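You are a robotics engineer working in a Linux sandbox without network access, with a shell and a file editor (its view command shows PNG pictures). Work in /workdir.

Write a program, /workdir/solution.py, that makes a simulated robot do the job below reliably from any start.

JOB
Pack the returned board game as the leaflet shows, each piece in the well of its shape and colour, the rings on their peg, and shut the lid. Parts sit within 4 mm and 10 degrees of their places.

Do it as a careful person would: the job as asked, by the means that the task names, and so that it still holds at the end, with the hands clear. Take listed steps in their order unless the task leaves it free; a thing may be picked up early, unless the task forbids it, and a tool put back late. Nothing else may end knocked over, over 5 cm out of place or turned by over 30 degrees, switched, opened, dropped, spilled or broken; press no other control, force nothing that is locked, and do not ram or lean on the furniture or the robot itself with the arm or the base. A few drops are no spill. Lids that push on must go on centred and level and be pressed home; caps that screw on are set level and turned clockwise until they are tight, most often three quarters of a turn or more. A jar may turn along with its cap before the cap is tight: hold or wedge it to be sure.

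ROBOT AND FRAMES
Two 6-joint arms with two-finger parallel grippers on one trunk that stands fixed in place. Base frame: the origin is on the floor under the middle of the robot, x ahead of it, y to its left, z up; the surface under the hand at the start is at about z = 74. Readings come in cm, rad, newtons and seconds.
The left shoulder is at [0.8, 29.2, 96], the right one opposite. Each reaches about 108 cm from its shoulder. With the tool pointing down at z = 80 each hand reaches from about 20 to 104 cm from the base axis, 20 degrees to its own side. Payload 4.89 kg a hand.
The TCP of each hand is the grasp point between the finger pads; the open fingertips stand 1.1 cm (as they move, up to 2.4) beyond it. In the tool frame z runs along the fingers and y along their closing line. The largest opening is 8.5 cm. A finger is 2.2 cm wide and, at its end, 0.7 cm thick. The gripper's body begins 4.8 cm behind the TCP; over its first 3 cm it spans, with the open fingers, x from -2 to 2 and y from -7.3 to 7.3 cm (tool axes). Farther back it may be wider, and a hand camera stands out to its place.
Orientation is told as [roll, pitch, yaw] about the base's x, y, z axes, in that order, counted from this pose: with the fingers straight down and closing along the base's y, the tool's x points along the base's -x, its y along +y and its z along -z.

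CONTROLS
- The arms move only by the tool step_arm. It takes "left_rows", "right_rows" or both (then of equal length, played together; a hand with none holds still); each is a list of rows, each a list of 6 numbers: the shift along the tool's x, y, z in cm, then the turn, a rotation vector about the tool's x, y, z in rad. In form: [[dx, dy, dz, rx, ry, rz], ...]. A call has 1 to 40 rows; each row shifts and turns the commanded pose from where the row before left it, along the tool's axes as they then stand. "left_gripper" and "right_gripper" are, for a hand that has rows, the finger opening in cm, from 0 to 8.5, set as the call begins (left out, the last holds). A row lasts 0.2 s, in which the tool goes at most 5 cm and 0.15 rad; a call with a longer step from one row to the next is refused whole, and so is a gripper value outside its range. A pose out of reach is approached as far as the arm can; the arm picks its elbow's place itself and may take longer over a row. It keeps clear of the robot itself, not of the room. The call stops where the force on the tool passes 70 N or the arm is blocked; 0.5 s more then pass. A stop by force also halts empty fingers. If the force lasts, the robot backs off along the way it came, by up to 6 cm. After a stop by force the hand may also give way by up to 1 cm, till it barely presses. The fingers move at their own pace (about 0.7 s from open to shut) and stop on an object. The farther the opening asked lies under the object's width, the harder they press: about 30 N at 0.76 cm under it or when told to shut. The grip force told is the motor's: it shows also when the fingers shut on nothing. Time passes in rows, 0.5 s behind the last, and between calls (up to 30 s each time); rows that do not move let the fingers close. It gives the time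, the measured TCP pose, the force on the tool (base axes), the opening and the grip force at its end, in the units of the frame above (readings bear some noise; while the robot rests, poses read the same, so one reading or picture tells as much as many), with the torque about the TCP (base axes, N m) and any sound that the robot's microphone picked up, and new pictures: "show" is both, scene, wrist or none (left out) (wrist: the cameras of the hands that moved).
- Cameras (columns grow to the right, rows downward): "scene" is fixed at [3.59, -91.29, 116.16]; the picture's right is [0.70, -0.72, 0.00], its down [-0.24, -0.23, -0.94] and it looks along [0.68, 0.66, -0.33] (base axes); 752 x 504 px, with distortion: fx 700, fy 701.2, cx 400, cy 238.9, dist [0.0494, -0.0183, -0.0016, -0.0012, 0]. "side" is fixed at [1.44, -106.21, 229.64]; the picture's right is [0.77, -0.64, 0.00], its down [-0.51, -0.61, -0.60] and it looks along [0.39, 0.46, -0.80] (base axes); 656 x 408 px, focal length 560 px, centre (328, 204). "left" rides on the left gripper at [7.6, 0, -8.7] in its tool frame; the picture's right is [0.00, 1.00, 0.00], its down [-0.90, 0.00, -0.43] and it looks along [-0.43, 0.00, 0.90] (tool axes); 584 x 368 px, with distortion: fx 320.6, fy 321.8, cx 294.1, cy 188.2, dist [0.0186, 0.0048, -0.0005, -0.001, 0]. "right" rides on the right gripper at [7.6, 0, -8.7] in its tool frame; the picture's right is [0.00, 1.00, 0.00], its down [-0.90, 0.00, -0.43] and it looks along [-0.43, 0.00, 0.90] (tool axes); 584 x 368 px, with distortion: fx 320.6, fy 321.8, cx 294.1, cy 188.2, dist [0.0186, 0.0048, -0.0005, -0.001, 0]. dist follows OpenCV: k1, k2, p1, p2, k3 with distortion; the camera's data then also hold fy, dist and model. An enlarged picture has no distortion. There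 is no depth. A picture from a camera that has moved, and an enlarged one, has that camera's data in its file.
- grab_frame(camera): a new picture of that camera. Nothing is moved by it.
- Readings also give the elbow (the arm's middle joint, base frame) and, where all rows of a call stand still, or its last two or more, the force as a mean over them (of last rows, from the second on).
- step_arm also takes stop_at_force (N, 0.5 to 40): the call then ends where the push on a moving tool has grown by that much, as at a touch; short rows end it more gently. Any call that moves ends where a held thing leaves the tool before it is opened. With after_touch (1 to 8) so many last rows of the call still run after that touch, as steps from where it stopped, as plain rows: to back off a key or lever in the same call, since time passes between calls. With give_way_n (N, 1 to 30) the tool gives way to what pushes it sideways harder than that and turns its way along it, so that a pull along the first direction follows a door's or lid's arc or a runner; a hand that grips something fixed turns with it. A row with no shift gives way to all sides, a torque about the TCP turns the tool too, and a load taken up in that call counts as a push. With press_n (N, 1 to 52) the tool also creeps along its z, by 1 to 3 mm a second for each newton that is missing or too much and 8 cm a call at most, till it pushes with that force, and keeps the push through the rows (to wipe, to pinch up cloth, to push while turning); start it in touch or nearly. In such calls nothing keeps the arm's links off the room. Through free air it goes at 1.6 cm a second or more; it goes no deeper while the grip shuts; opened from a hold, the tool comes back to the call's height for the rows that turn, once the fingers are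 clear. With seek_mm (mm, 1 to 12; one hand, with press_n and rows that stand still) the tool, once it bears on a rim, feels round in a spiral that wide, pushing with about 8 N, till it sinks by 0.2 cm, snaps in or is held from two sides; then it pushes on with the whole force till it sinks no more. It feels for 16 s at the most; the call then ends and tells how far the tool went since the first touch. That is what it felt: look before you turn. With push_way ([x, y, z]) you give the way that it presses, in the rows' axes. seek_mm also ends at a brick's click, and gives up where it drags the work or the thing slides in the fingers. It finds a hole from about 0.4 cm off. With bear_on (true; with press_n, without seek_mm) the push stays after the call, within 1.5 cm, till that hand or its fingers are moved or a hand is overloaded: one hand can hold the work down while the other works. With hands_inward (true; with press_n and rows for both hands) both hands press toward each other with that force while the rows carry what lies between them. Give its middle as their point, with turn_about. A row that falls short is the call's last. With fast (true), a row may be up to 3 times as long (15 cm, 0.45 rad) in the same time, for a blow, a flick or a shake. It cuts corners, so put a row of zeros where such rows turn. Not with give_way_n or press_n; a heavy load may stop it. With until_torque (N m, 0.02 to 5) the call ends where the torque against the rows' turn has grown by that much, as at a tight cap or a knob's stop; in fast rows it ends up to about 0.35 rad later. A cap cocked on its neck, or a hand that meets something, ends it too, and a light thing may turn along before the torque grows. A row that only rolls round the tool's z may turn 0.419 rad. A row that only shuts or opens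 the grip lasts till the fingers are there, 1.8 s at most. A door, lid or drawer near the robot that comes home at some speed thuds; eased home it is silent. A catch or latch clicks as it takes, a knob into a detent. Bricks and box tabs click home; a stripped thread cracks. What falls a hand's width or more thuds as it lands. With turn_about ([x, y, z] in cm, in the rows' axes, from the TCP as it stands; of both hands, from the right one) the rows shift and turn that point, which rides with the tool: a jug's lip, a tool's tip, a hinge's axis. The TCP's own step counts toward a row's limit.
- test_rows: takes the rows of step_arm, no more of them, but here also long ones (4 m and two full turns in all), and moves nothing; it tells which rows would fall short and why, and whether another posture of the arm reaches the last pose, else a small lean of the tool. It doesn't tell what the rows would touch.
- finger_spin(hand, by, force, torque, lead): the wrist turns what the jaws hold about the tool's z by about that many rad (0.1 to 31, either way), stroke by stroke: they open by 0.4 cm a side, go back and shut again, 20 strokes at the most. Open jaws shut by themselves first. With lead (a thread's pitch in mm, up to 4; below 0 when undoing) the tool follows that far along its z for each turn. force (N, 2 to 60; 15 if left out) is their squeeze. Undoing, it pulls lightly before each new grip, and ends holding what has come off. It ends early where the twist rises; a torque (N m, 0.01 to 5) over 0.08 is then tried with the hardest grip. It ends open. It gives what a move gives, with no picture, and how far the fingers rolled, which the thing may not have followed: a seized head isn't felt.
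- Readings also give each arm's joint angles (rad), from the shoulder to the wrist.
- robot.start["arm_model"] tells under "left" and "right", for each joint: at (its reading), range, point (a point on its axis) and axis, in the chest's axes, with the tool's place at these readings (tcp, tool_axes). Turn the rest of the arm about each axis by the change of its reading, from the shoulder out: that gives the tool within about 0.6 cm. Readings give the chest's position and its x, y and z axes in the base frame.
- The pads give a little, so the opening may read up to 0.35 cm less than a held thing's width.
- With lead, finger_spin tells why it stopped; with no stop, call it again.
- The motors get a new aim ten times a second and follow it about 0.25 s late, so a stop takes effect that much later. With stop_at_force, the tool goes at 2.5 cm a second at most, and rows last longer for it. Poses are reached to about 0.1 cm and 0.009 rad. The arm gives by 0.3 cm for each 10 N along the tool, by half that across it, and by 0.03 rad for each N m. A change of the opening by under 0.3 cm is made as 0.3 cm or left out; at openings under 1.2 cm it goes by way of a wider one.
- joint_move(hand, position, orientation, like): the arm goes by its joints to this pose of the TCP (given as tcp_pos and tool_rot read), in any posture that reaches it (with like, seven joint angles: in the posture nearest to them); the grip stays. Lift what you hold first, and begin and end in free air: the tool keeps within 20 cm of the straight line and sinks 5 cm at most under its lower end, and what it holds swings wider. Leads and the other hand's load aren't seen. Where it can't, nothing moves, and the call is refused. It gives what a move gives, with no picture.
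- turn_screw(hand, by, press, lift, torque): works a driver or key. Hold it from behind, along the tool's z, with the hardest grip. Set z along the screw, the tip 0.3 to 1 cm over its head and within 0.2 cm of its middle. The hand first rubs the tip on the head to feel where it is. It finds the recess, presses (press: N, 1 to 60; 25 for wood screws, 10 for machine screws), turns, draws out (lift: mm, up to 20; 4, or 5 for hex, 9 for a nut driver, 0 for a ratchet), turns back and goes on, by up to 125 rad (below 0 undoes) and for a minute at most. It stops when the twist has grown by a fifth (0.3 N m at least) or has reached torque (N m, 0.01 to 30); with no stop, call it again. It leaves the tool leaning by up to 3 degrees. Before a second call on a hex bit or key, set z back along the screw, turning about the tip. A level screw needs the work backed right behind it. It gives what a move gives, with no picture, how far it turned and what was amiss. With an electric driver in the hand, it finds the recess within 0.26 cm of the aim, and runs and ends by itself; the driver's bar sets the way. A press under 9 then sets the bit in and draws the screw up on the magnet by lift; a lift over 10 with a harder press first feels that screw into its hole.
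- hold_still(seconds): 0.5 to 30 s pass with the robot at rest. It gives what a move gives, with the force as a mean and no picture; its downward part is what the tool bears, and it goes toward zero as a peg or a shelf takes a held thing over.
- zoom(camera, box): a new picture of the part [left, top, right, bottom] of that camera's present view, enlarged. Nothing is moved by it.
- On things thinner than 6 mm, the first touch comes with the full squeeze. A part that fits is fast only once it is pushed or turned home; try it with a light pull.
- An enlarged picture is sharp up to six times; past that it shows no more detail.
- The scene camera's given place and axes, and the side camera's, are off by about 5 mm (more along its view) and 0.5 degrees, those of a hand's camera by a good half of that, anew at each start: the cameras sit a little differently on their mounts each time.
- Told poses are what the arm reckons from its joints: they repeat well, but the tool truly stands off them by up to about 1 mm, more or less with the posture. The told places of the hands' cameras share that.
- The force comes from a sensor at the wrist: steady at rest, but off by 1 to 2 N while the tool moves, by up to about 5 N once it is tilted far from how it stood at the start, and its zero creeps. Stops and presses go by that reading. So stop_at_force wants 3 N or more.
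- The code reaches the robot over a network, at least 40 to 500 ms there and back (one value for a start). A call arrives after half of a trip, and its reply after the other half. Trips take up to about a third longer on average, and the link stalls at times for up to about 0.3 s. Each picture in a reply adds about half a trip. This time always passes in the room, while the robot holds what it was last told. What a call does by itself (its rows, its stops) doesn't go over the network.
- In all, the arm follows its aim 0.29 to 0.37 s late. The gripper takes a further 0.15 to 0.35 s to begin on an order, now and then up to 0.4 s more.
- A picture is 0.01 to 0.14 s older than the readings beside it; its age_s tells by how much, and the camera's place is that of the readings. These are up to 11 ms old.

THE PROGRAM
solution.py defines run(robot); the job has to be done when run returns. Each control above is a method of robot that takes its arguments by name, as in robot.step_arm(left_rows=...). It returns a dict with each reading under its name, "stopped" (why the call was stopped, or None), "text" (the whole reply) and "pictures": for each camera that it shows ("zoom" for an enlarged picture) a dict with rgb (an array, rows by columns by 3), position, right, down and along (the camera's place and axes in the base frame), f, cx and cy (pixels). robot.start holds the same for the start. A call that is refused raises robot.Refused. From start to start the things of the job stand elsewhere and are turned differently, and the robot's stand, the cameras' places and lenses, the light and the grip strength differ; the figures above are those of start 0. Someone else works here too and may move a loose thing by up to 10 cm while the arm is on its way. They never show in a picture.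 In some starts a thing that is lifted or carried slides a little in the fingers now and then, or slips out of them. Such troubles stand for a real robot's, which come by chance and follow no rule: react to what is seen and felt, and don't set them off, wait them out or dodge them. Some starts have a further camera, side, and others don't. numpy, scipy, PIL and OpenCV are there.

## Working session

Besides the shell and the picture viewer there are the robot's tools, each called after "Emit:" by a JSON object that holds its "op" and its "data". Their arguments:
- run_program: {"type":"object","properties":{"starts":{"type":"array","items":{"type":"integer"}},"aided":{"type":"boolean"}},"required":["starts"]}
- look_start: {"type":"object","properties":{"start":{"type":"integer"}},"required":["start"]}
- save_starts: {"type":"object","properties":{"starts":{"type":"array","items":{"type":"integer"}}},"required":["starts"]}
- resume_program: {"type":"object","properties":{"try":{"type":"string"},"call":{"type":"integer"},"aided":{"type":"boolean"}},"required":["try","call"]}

Start 0 reads:
time_s: 0.0
left_tcp_pos: [55.55, 7.61, 108.46]
left_tool_rot: [0.0, 0.0, 0.0]
left_wrist_force: [0.0, 0.0, 0.0]
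left_moment: [0.0, 0.0, 0.0]
left_opening: 8.52
left_gripper_force: 0.0
left_joint angles: [0.384, 0.236, 0.0, 1.456, 1.689, 1.571, 0.384]
left_elbow: [14.89, 37.7, 137.31]
right_tcp_pos: [50.48, -45.06, 106.93]
right_tool_rot: [-0.002, -0.002, 0.002]
right_wrist_force: [0.0, 0.0, 0.0]
right_moment: [0.0, 0.0, 0.0]
right_opening: 8.52
right_gripper_force: 0.1
right_joint angles: [-0.374, -0.145, 0.0, 1.894, 1.751, 1.571, -0.375]
right_elbow: [0.61, -39.12, 138.12]
chest position: [0.01, -0.01, 96.0]
chest axes: [[1.0, 0.0004, 0.0], [-0.0004, 1.0, 0.0], [0.0, 0.0, 1.0]]
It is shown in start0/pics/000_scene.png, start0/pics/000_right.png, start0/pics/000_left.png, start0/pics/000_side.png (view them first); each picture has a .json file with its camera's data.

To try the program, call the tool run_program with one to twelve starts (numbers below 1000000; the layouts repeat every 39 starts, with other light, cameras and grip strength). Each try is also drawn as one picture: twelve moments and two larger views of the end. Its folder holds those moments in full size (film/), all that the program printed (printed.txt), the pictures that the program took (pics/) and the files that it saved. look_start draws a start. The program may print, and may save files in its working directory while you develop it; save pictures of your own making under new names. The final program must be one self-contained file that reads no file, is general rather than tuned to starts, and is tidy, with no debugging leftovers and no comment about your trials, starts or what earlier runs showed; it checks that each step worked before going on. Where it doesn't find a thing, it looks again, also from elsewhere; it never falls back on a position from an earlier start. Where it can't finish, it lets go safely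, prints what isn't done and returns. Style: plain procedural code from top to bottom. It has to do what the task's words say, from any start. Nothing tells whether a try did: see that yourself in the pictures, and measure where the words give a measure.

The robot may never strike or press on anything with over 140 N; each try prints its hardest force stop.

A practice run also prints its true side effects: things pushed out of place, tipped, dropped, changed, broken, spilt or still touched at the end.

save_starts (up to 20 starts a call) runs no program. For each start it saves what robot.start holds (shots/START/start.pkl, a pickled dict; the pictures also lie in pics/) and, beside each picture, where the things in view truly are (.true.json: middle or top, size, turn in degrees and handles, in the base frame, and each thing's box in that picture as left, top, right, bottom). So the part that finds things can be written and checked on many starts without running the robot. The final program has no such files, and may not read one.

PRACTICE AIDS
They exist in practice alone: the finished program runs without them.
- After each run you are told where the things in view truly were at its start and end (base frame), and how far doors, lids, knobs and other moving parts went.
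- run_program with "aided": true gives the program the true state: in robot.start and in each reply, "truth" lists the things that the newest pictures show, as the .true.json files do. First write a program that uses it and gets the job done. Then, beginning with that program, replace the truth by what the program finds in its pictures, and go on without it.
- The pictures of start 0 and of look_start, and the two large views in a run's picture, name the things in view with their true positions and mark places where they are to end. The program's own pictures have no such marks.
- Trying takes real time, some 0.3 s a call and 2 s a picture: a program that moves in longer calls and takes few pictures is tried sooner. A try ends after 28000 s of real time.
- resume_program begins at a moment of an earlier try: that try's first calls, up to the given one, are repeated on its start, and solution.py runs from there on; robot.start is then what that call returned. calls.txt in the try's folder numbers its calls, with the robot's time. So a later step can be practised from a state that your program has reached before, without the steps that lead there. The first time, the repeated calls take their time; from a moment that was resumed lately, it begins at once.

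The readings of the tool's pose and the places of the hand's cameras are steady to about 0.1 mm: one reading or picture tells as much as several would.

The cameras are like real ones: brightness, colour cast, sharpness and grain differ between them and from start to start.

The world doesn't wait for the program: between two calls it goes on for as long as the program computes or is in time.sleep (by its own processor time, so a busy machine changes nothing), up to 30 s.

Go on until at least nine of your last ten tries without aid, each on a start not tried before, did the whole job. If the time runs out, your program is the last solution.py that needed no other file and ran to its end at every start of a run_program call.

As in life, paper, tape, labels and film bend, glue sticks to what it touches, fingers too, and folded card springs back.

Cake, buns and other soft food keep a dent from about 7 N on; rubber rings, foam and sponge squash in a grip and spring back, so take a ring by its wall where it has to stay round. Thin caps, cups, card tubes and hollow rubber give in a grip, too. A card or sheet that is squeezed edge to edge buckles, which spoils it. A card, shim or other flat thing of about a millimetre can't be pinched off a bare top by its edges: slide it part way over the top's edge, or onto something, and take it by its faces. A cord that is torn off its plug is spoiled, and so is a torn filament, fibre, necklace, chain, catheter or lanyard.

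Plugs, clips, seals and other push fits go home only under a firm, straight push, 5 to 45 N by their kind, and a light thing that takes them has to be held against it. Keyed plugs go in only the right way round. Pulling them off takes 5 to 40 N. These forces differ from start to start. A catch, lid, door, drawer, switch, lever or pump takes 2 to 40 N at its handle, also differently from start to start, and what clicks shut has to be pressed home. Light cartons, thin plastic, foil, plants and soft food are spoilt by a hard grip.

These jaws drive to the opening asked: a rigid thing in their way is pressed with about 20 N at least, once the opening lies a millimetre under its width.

```bash
cd /workdir; ls -laR . | head -50; cat start0/pics/*.json; nproc; free -g; python3 -c "import cv2, scipy, numpy; print(cv2.__version__, scipy.__version__, numpy.__version__)"
```

```text
.:
total 16
drwxr-xr-x  4 agent agent 4096 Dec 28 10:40 .
drwxr-xr-x 22 root  root  4096 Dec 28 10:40 ..
drwxr-xr-x  2 agent agent 4096 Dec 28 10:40 pics
drwxr-xr-x  3 agent agent 4096 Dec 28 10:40 start0

./pics:
total 8
drwxr-xr-x 2 agent agent 4096 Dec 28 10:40 .
drwxr-xr-x 4 agent agent 4096 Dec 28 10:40 ..

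./start0:
total 12
drwxr-xr-x 3 agent agent 4096 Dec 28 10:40 .
drwxr-xr-x 4 agent agent 4096 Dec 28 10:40 ..
drwxr-xr-x 2 agent agent 4096 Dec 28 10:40 pics

./start0/pics:
total 1756
drwxr-xr-x 2 agent agent   4096 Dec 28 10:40 .
drwxr-xr-x 3 agent agent   4096 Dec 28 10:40 ..
-rw-r--r-- 1 agent agent    271 Jan  1  1970 000_left.json
-rw-r--r-- 1 agent agent 350745 Jan  1  1970 000_left.png
-rw-r--r-- 1 agent agent    273 Jan  1  1970 000_right.json
-rw-r--r-- 1 agent agent 290594 Jan  1  1970 000_right.png
-rw-r--r-- 1 agent agent    275 Jan  1  1970 000_scene.json
-rw-r--r-- 1 agent agent 636390 Jan  1  1970 000_scene.png
-rw-r--r-- 1 agent agent    196 Jan  1  1970 000_side.json
-rw-r--r-- 1 agent agent 488052 Jan  1  1970 000_side.png
{"position": [47.89, 7.71, 117.04], "right": [-0.0002, 1.0, 0.0015], "down": [0.9031, -0.0005, 0.4295], "along": [0.4295, 0.0014, -0.9031], "f": 320.6, "cx": 294.1, "cy": 188.2, "fy": 321.8, "dist": [0.0186, 0.0048, -0.0005, -0.001, 0], "model": "radial", "age_s": 0.024}{"position": [42.78, -45.09, 115.55], "right": [-0.0013, 1.0, -0.0004], "down": [0.9022, 0.0014, 0.4313], "along": [0.4313, 0.0002, -0.9022], "f": 320.6, "cx": 294.1, "cy": 188.2, "fy": 321.8, "dist": [0.0186, 0.0048, -0.0005, -0.001, 0], "model": "radial", "age_s": 0.042}{"position": [3.59, -91.29, 116.16], "right": [0.6975, -0.7166, 0.0], "down": [-0.2377, -0.2314, -0.9434], "along": [0.6761, 0.658, -0.3317], "f": 700.0, "cx": 400.0, "cy": 238.9, "fy": 701.2, "dist": [0.0494, -0.0183, -0.0016, -0.0012, 0], "model": "radial", "age_s": 0.068}{"position": [1.44, -106.21, 229.64], "right": [0.7694, -0.6388, 0.0], "down": [-0.509, -0.6132, -0.6041], "along": [0.3858, 0.4648, -0.7969], "f": 560.5, "cx": 328.0, "cy": 204.0, "age_s": 0.114}2
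               total        used        free      shared  buff/cache   available
Mem:               3           0           3           0           0           3
Swap:              0           0           0
4.12.0 1.16.1 2.3.5
```

View /workdir/start0/pics/000_scene.png

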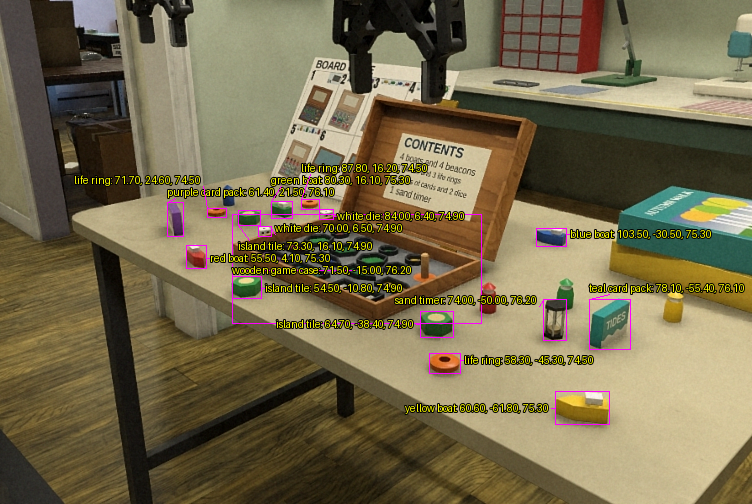

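View /workdir/start0/pics/000_right.png

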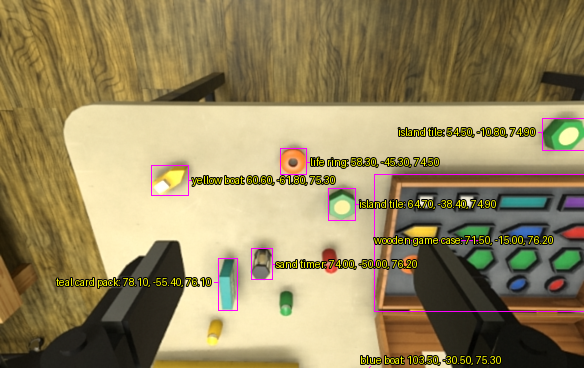

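View /workdir/start0/pics/000_left.png

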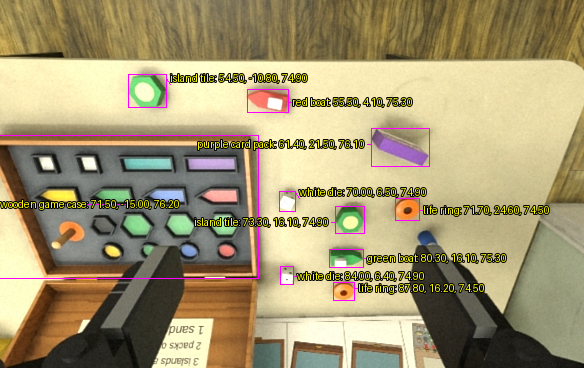

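View /workdir/start0/pics/000_side.png

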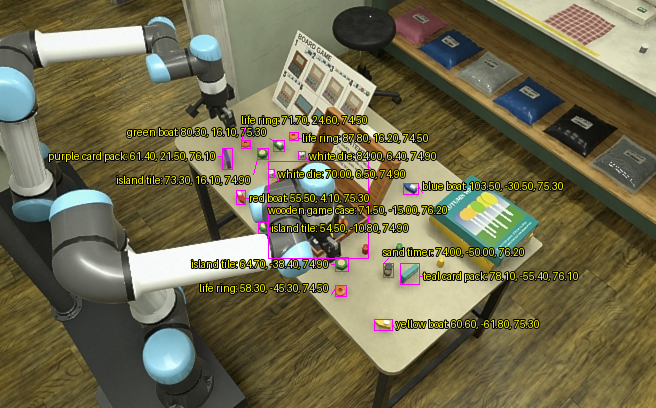

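Emit:
{"op": "save_starts", "data": {"starts": [0,1,2,3,4,5,6,7,8,9,10,11,12,13,14,15,16,17,18,19]}}

```text
shots/0: start.pkl, pics/000_scene.true.json, pics/000_right.true.json, pics/000_left.true.json, pics/000_side.true.json
shots/1: start.pkl, pics/000_scene.true.json, pics/000_right.true.json, pics/000_left.true.json, pics/000_side.true.json
shots/2: start.pkl, pics/000_scene.true.json, pics/000_right.true.json, pics/000_left.true.json, pics/000_side.true.json
shots/3: start.pkl, pics/000_scene.true.json, pics/000_right.true.json, pics/000_left.true.json, pics/000_side.true.json
shots/4: start.pkl, pics/000_scene.true.json, pics/000_right.true.json, pics/000_left.true.json, pics/000_side.true.json
shots/5: start.pkl, pics/000_scene.true.json, pics/000_right.true.json, pics/000_left.true.json, pics/000_side.true.json
shots/6: start.pkl, pics/000_scene.true.json, pics/000_right.true.json, pics/000_left.true.json, pics/000_side.true.json
shots/7: start.pkl, pics/000_scene.true.json, pics/000_right.true.json, pics/000_left.true.json, pics/000_side.true.json
shots/8: start.pkl, pics/000_scene.true.json, pics/000_right.true.json, pics/000_left.true.json, pics/000_side.true.json
shots/9: start.pkl, pics/000_scene.true.json, pics/000_right.true.json, pics/000_left.true.json, pics/000_side.true.json
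shots/10: start.pkl, pics/000_scene.true.json, pics/000_right.true.json, pics/000_left.true.json, pics/000_side.true.json
shots/11: start.pkl, pics/000_scene.true.json, pics/000_right.true.json, pics/000_left.true.json, pics/000_side.true.json
shots/12: start.pkl, pics/000_scene.true.json, pics/000_right.true.json, pics/000_left.true.json, pics/000_side.true.json
shots/13: start.pkl, pics/000_scene.true.json, pics/000_right.true.json, pics/000_left.true.json, pics/000_side.true.json
shots/14: start.pkl, pics/000_scene.true.json, pics/000_right.true.json, pics/000_left.true.json, pics/000_side.true.json
shots/15: start.pkl, pics/000_scene.true.json, pics/000_right.true.json, pics/000_left.true.json, pics/000_side.true.json
shots/16: start.pkl, pics/000_scene.true.json, pics/000_right.true.json, pics/000_left.true.json, pics/000_side.true.json
shots/17: start.pkl, pics/000_scene.true.json, pics/000_right.true.json, pics/000_left.true.json, pics/000_side.true.json
shots/18: start.pkl, pics/000_scene.true.json, pics/000_right.true.json, pics/000_left.true.json, pics/000_side.true.json
shots/19: start.pkl, pics/000_scene.true.json, pics/000_right.true.json, pics/000_left.true.json, pics/000_side.true.json
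```

```bash
cd /workdir; ls shots/0 shots/0/pics; cat shots/0/pics/000_scene.true.json; echo; cat shots/0/pics/000_left.true.json; python3 -c "
import pickle
d=pickle.load(open('shots/0/start.pkl','rb'))
for k,v in d.items():
    if k=='pictures':
        for c,p in v.items(): print(c,{a:(b.shape if a=='rgb' else b) for a,b in p.items()})
    else: print(k,repr(v))
"
```

```text
shots/0:
pics
start.pkl

shots/0/pics:
000_left.json
000_left.png
000_left.true.json
000_right.json
000_right.png
000_right.true.json
000_scene.json
000_scene.png
000_scene.true.json
000_side.json
000_side.png
000_side.true.json
{"time_s": 0.0, "things": [{"name": "wooden game case", "centre": [71.5, -15.0, 76.2], "size": [33.2, 22.2, 4.4], "yaw": -90.0, "tilt": 0, "foot_top_z": [74.0, 78.4], "box": [232, 214, 481, 323]}, {"name": "purple card pack", "centre": [61.4, 21.5, 76.1], "size": [6.4, 1.6, 4.3], "yaw": 69.0, "tilt": 0, "foot_top_z": [74.0, 78.3], "box": [167, 202, 183, 236]}, {"name": "teal card pack", "centre": [78.1, -55.4, 76.1], "size": [6.4, 1.6, 4.3], "yaw": 179.0, "tilt": 0, "foot_top_z": [74.0, 78.3], "box": [589, 299, 630, 349]}, {"name": "white die", "centre": [84.0, 6.4, 74.9], "size": [1.9, 1.9, 1.9], "yaw": -100.0, "tilt": 0, "foot_top_z": [74.0, 75.9], "box": [319, 209, 333, 219]}, {"name": "white die", "centre": [70.0, 6.5, 74.9], "size": [1.9, 1.9, 1.9], "yaw": -115.0, "tilt": 0, "foot_top_z": [74.0, 75.9], "box": [258, 226, 271, 236]}, {"name": "red boat", "centre": [55.5, 4.1, 75.3], "size": [5.2, 2.0, 2.6], "yaw": -101.0, "tilt": 0, "foot_top_z": [74.0, 76.6], "box": [186, 245, 206, 268]}, {"name": "blue boat", "centre": [103.5, -30.5, 75.3], "size": [5.2, 2.0, 2.6], "yaw": 103.0, "tilt": 0, "foot_top_z": [74.0, 76.6], "box": [536, 228, 566, 246]}, {"name": "green boat",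 "centre": [80.3, 16.1, 75.3], "size": [5.2, 2.0, 2.6], "yaw": 93.0, "tilt": 0, "foot_top_z": [74.0, 76.6], "box": [271, 201, 292, 218]}, {"name": "yellow boat", "centre": [60.6, -61.8, 75.3], "size": [5.2, 2.0, 2.6], "yaw": 124.0, "tilt": 0, "foot_top_z": [74.0, 76.6], "box": [555, 391, 609, 424]}, {"name": "island tile", "centre": [54.5, -10.8, 74.9], "size": [4.2, 3.6, 1.8], "yaw": -28.0, "tilt": 0, "foot_top_z": [74.0, 75.8], "box": [232, 276, 261, 298]}, {"name": "island tile", "centre": [64.7, -38.4, 74.9], "size": [4.2, 3.6, 1.8], "yaw": -59.0, "tilt": 0, "foot_top_z": [74.0, 75.8], "box": [420, 311, 453, 337]}, {"name": "island tile", "centre": [73.3, 16.1, 74.9], "size": [4.2, 3.6, 1.8], "yaw": 96.0, "tilt": 0, "foot_top_z": [74.0, 75.8], "box": [238, 210, 260, 225]}, {"name": "life ring", "centre": [87.8, 16.2, 74.5], "size": [3.5, 3.5, 1.0], "yaw": -134.0, "tilt": 0, "foot_top_z": [74.0, 75.0], "box": [301, 199, 319, 209]}, {"name": "life ring", "centre": [71.7, 24.6, 74.5], "size": [3.5, 3.5, 1.0], "yaw": 10.0, "tilt": 0, "foot_top_z": [74.0, 75.0], "box": [207, 208, 226, 217]}, {"name": "life ring", "centre": [58.3, -45.3, 74.5], "size": [3.5, 3.5, 1.0], "yaw": 139.0, "tilt": 0, "foot_top_z": [74.0, 75.0], "box": [429, 353, 460, 373]}, {"name": "sand timer", "centre": [74.0, -50.0, 76.2], "size": [2.8, 2.4, 4.4], "yaw": -94.0, "tilt": 0, "foot_top_z": [74.0, 78.4], "box": [543, 299, 566, 340]}]}
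{"time_s": 0.0, "things": [{"name": "wooden game case", "centre": [71.5, -15.0, 76.2], "size": [33.2, 22.2, 4.4], "yaw": -90.0, "tilt": 0, "foot_top_z": [74.0, 78.4], "box": [-5, 135, 258, 278]}, {"name": "purple card pack", "centre": [61.4, 21.5, 76.1], "size": [6.4, 1.6, 4.3], "yaw": 69.0, "tilt": 0, "foot_top_z": [74.0, 78.3], "box": [371, 128, 429, 166]}, {"name": "teal card pack", "centre": [78.1, -55.4, 76.1], "size": [6.4, 1.6, 4.3], "yaw": 179.0, "tilt": 0, "foot_top_z": [74.0, 78.3]}, {"name": "white die", "centre": [84.0, 6.4, 74.9], "size": [1.9, 1.9, 1.9], "yaw": -100.0, "tilt": 0, "foot_top_z": [74.0, 75.9], "box": [280, 266, 293, 284]}, {"name": "white die", "centre": [70.0, 6.5, 74.9], "size": [1.9, 1.9, 1.9], "yaw": -115.0, "tilt": 0, "foot_top_z": [74.0, 75.9], "box": [279, 191, 295, 211]}, {"name": "red boat", "centre": [55.5, 4.1, 75.3], "size": [5.2, 2.0, 2.6], "yaw": -101.0, "tilt": 0, "foot_top_z": [74.0, 76.6], "box": [247, 89, 288, 112]}, {"name": "blue boat", "centre": [103.5, -30.5, 75.3], "size": [5.2, 2.0, 2.6], "yaw": 103.0, "tilt": 0, "foot_top_z": [74.0, 76.6]}, {"name": "green boat", "centre": [80.3, 16.1, 75.3], "size": [5.2, 2.0, 2.6], "yaw": 93.0, "tilt": 0, "foot_top_z": [74.0, 76.6], "box": [329, 249, 363, 267]}, {"name": "yellow boat", "centre": [60.6, -61.8, 75.3], "size": [5.2, 2.0, 2.6], "yaw": 124.0, "tilt": 0, "foot_top_z": [74.0, 76.6]}, {"name": "island tile", "centre": [54.5, -10.8, 74.9], "size": [4.2, 3.6, 1.8], "yaw": -28.0, "tilt": 0, "foot_top_z": [74.0, 75.8], "box": [128, 74, 166, 107]}, {"name": "island tile", "centre": [64.7, -38.4, 74.9], "size": [4.2, 3.6, 1.8], "yaw": -59.0, "tilt": 0, "foot_top_z": [74.0, 75.8]}, {"name": "island tile", "centre": [73.3, 16.1, 74.9], "size": [4.2, 3.6, 1.8], "yaw": 96.0, "tilt": 0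, "foot_top_z": [74.0, 75.8], "box": [335, 206, 364, 233]}, {"name": "life ring", "centre": [87.8, 16.2, 74.5], "size": [3.5, 3.5, 1.0], "yaw": -134.0, "tilt": 0, "foot_top_z": [74.0, 75.0], "box": [333, 282, 354, 300]}, {"name": "life ring", "centre": [71.7, 24.6, 74.5], "size": [3.5, 3.5, 1.0], "yaw": 10.0, "tilt": 0, "foot_top_z": [74.0, 75.0], "box": [395, 198, 419, 220]}, {"name": "life ring", "centre": [58.3, -45.3, 74.5], "size": [3.5, 3.5, 1.0], "yaw": 139.0, "tilt": 0, "foot_top_z": [74.0, 75.0]}, {"name": "sand timer", "centre": [74.0, -50.0, 76.2], "size": [2.8, 2.4, 4.4], "yaw": -94.0, "tilt": 0, "foot_top_z": [74.0, 78.4]}]}stopped None
text 'time_s: 0.0\nleft_tcp_pos: [55.55, 7.61, 108.46]\nleft_tool_rot: [0.0, 0.0, 0.0]\nleft_wrist_force: [0.0, 0.0, 0.0]\nleft_moment: [0.0, 0.0, 0.0]\nleft_opening: 8.52\nleft_gripper_force: 0.0\nleft_joint angles: [0.384, 0.236, 0.0, 1.456, 1.689, 1.571, 0.384]\nleft_elbow: [14.89, 37.7, 137.31]\nright_tcp_pos: [50.48, -45.06, 106.93]\nright_tool_rot: [-0.002, -0.002, 0.002]\nright_wrist_force: [0.0, 0.0, 0.0]\nright_moment: [0.0, 0.0, 0.0]\nright_opening: 8.52\nright_gripper_force: 0.1\nright_joint angles: [-0.374, -0.145, 0.0, 1.894, 1.751, 1.571, -0.375]\nright_elbow: [0.61, -39.12, 138.12]\nchest position: [0.01, -0.01, 96.0]\nchest axes: [[1.0, 0.0004, 0.0], [-0.0004, 1.0, 0.0], [0.0, 0.0, 1.0]]'
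time_s 0.0
left_tcp_pos [55.55, 7.61, 108.46]
left_tool_rot [0.0, 0.0, 0.0]
left_wrist_force [0.0, 0.0, 0.0]
left_moment [0.0, 0.0, 0.0]
left_opening 8.52
left_gripper_force 0.0
left_joint angles [0.384, 0.236, 0.0, 1.456, 1.689, 1.571, 0.384]
left_elbow [14.89, 37.7, 137.31]
right_tcp_pos [50.48, -45.06, 106.93]
right_tool_rot [-0.002, -0.002, 0.002]
right_wrist_force [0.0, 0.0, 0.0]
right_moment [0.0, 0.0, 0.0]
right_opening 8.52
right_gripper_force 0.1
right_joint angles [-0.374, -0.145, 0.0, 1.894, 1.751, 1.571, -0.375]
right_elbow [0.61, -39.12, 138.12]
chest position [0.01, -0.01, 96.0]
chest axes [[1.0, 0.0004, 0.0], [-0.0004, 1.0, 0.0], [0.0, 0.0, 1.0]]
scene {'position': array([  3.59, -91.29, 116.16]), 'right': array([ 0.6975, -0.7166,  0.    ]), 'down': array([-0.2377, -0.2314, -0.9434]), 'along': array([ 0.6761,  0.658 , -0.3317]), 'f': 700.0, 'cx': 400.0, 'cy': 238.9, 'fy': 701.2, 'dist': array([ 0.0494, -0.0183, -0.0016, -0.0012,  0.    ]), 'model': 'radial', 'age_s': 0.068, 'rgb': (504, 752, 3)}
right {'position': array([ 42.78, -45.09, 115.55]), 'right': array([-1.3e-03,  1.0e+00, -4.0e-04]), 'down': array([0.9022, 0.0014, 0.4313]), 'along': array([ 4.313e-01,  2.000e-04, -9.022e-01]), 'f': 320.6, 'cx': 294.1, 'cy': 188.2, 'fy': 321.8, 'dist': array([ 0.0186,  0.0048, -0.0005, -0.001 ,  0.    ]), 'model': 'radial', 'age_s': 0.042, 'rgb': (368, 584, 3)}
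left {'position': array([ 47.89,   7.71, 117.04]), 'right': array([-2.0e-04,  1.0e+00,  1.5e-03]), 'down': array([ 9.031e-01, -5.000e-04,  4.295e-01]), 'along': array([ 0.4295,  0.0014, -0.9031]), 'f': 320.6, 'cx': 294.1, 'cy': 188.2, 'fy': 321.8, 'dist': array([ 0.0186,  0.0048, -0.0005, -0.001 ,  0.    ]), 'model': 'radial', 'age_s': 0.024, 'rgb': (368, 584, 3)}
side {'position': array([   1.44, -106.21,  229.64]), 'right': array([ 0.7694, -0.6388,  0.    ]), 'down': array([-0.509 , -0.6132, -0.6041]), 'along': array([ 0.3858,  0.4648, -0.7969]), 'f': 560.5, 'cx': 328.0, 'cy': 204.0, 'age_s': 0.114, 'rgb': (408, 656, 3)}
arm_model {'left': {'at': [0.38327, 0.23492, 0.0, 1.45508, 1.68983, 1.57115, 0.3831], 'range': [[-2.96706, 2.96706], [-1.65806, 1.95477], [0.0, 0.0], [0.03491, 2.86234], [-1.15192, 4.76475], [-2.96706, 2.96706], [-3.05433, 3.05433]], 'point': [[6.0, 42.0, 0.0], [0.84, 29.2, 0.0], [0.84, 29.2, 0.0], [14.91, 37.65, 41.33], [51.01, 23.09, 36.67], [46.26, 11.32, 36.67], [55.53, 7.58, 26.67]], 'axis': [[0.0, 0.0, -1.0], [0.374, 0.9274, 0.0], [0.0, 0.0, 0.0], [0.374, 0.9274, 0.0], [-0.374, -0.9274, 0.0], [0.9274, -0.374, -0.0002], [0.0, -0.0005, 1.0]], 'slides': [False, False, False, False, False, False, False], 'tcp': [55.53, 7.59, 12.46], 'tool_axes': [[-1.0, 0.0002, 0.0], [0.0002, 1.0, 0.0005], [0.0, 0.0005, -1.0]]}, 'right': {'at': [-0.3742, -0.14434, 0.0, 1.89316, 1.75039, 1.57132, -0.3749], 'range': [[-2.96706, 2.96706], [-1.65806, 1.95477], [0.0, 0.0], [0.03491, 2.86234], [-1.15192, 4.76475], [-2.96706, 2.96706], [-3.05433, 3.05433]], 'point': [[6.0, -42.0, 0.0], [11.04, -29.16, 0.0], [11.04, -29.16, 0.0], [0.56, -39.11, 42.06], [36.48, -53.22, 35.12], [41.12, -41.4, 35.12], [50.44, -45.06, 25.14]], 'axis': [[0.0, 0.0, 1.0], [0.3655, 0.9308, 0.0], [0.0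, 0.0, 0.0], [0.3655, 0.9308, 0.0], [-0.3655, -0.9308, 0.0], [-0.9308, 0.3655, -0.0017], [0.0014, -0.0011, -1.0]], 'slides': [False, False, False, False, False, False, False], 'tcp': [50.46, -45.08, 10.93], 'tool_axes': [[-1.0, -0.0006, -0.0014], [-0.0006, 1.0, -0.0011], [0.0014, -0.0011, -1.0]]}}
```

Emit:
{"op": "save_starts", "data": {"starts": [20,21,22,23,24,25,26,27,28,29,30,31,32,33,34,35,36,37,38]}}

```text
shots/20: start.pkl, pics/000_scene.true.json, pics/000_right.true.json, pics/000_left.true.json, pics/000_side.true.json
shots/21: start.pkl, pics/000_scene.true.json, pics/000_right.true.json, pics/000_left.true.json, pics/000_side.true.json
shots/22: start.pkl, pics/000_scene.true.json, pics/000_right.true.json, pics/000_left.true.json, pics/000_side.true.json
shots/23: start.pkl, pics/000_scene.true.json, pics/000_right.true.json, pics/000_left.true.json, pics/000_side.true.json
shots/24: start.pkl, pics/000_scene.true.json, pics/000_right.true.json, pics/000_left.true.json, pics/000_side.true.json
shots/25: start.pkl, pics/000_scene.true.json, pics/000_right.true.json, pics/000_left.true.json, pics/000_side.true.json
shots/26: start.pkl, pics/000_scene.true.json, pics/000_right.true.json, pics/000_left.true.json, pics/000_side.true.json
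shots/27: start.pkl, pics/000_scene.true.json, pics/000_right.true.json, pics/000_left.true.json, pics/000_side.true.json
shots/28: start.pkl, pics/000_scene.true.json, pics/000_right.true.json, pics/000_left.true.json, pics/000_side.true.json
shots/29: start.pkl, pics/000_scene.true.json, pics/000_right.true.json, pics/000_left.true.json, pics/000_side.true.json
shots/30: start.pkl, pics/000_scene.true.json, pics/000_right.true.json, pics/000_left.true.json, pics/000_side.true.json
shots/31: start.pkl, pics/000_scene.true.json, pics/000_right.true.json, pics/000_left.true.json, pics/000_side.true.json
shots/32: start.pkl, pics/000_scene.true.json, pics/000_right.true.json, pics/000_left.true.json, pics/000_side.true.json
shots/33: start.pkl, pics/000_scene.true.json, pics/000_right.true.json, pics/000_left.true.json, pics/000_side.true.json
shots/34: start.pkl, pics/000_scene.true.json, pics/000_right.true.json, pics/000_left.true.json, pics/000_side.true.json
shots/35: start.pkl, pics/000_scene.true.json, pics/000_right.true.json, pics/000_left.true.json, pics/000_side.true.json
shots/36: start.pkl, pics/000_scene.true.json, pics/000_right.true.json, pics/000_left.true.json, pics/000_side.true.json
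shots/37: start.pkl, pics/000_scene.true.json, pics/000_right.true.json, pics/000_left.true.json, pics/000_side.true.json
shots/38: start.pkl, pics/000_scene.true.json, pics/000_right.true.json, pics/000_left.true.json, pics/000_side.true.json
```

```bash
cd /workdir; mkdir -p v; cat > mont.py <<'E'
import sys, cv2, numpy as np
def mont(files,out,cols=2,w=None):
    ims=[cv2.imread(f) if isinstance(f,str) else f for f in files]
    if w is None: w=ims[0].shape[1]
    ims=[cv2.resize(i,(w,int(i.shape[0]*w/i.shape[1])),interpolation=cv2.INTER_CUBIC if w>i.shape[1] else cv2.INTER_AREA) for i in ims]
    h=max(i.shape[0] for i in ims)
    rows=(len(ims)+cols-1)//cols
    M=np.zeros((rows*h,cols*w,3),np.uint8)
    for k,i in enumerate(ims):
        M[(k//cols)*h:(k//cols)*h+i.shape[0],(k%cols)*w:(k%cols+1)*w]=i
    cv2.imwrite(out,M)
if __name__=='__main__':
    mont(sys.argv[4:],sys.argv[1],int(sys.argv[2]),int(sys.argv[3]))
E
python3 mont.py v/a.png 3 640 shots/{1,2,3,4,5,6,7,8,9}/pics/000_scene.png;  python3 mont.py v/b.png 2 900 shots/0/pics/000_{scene,side,left,right}.png
```

```text
(no output)
```

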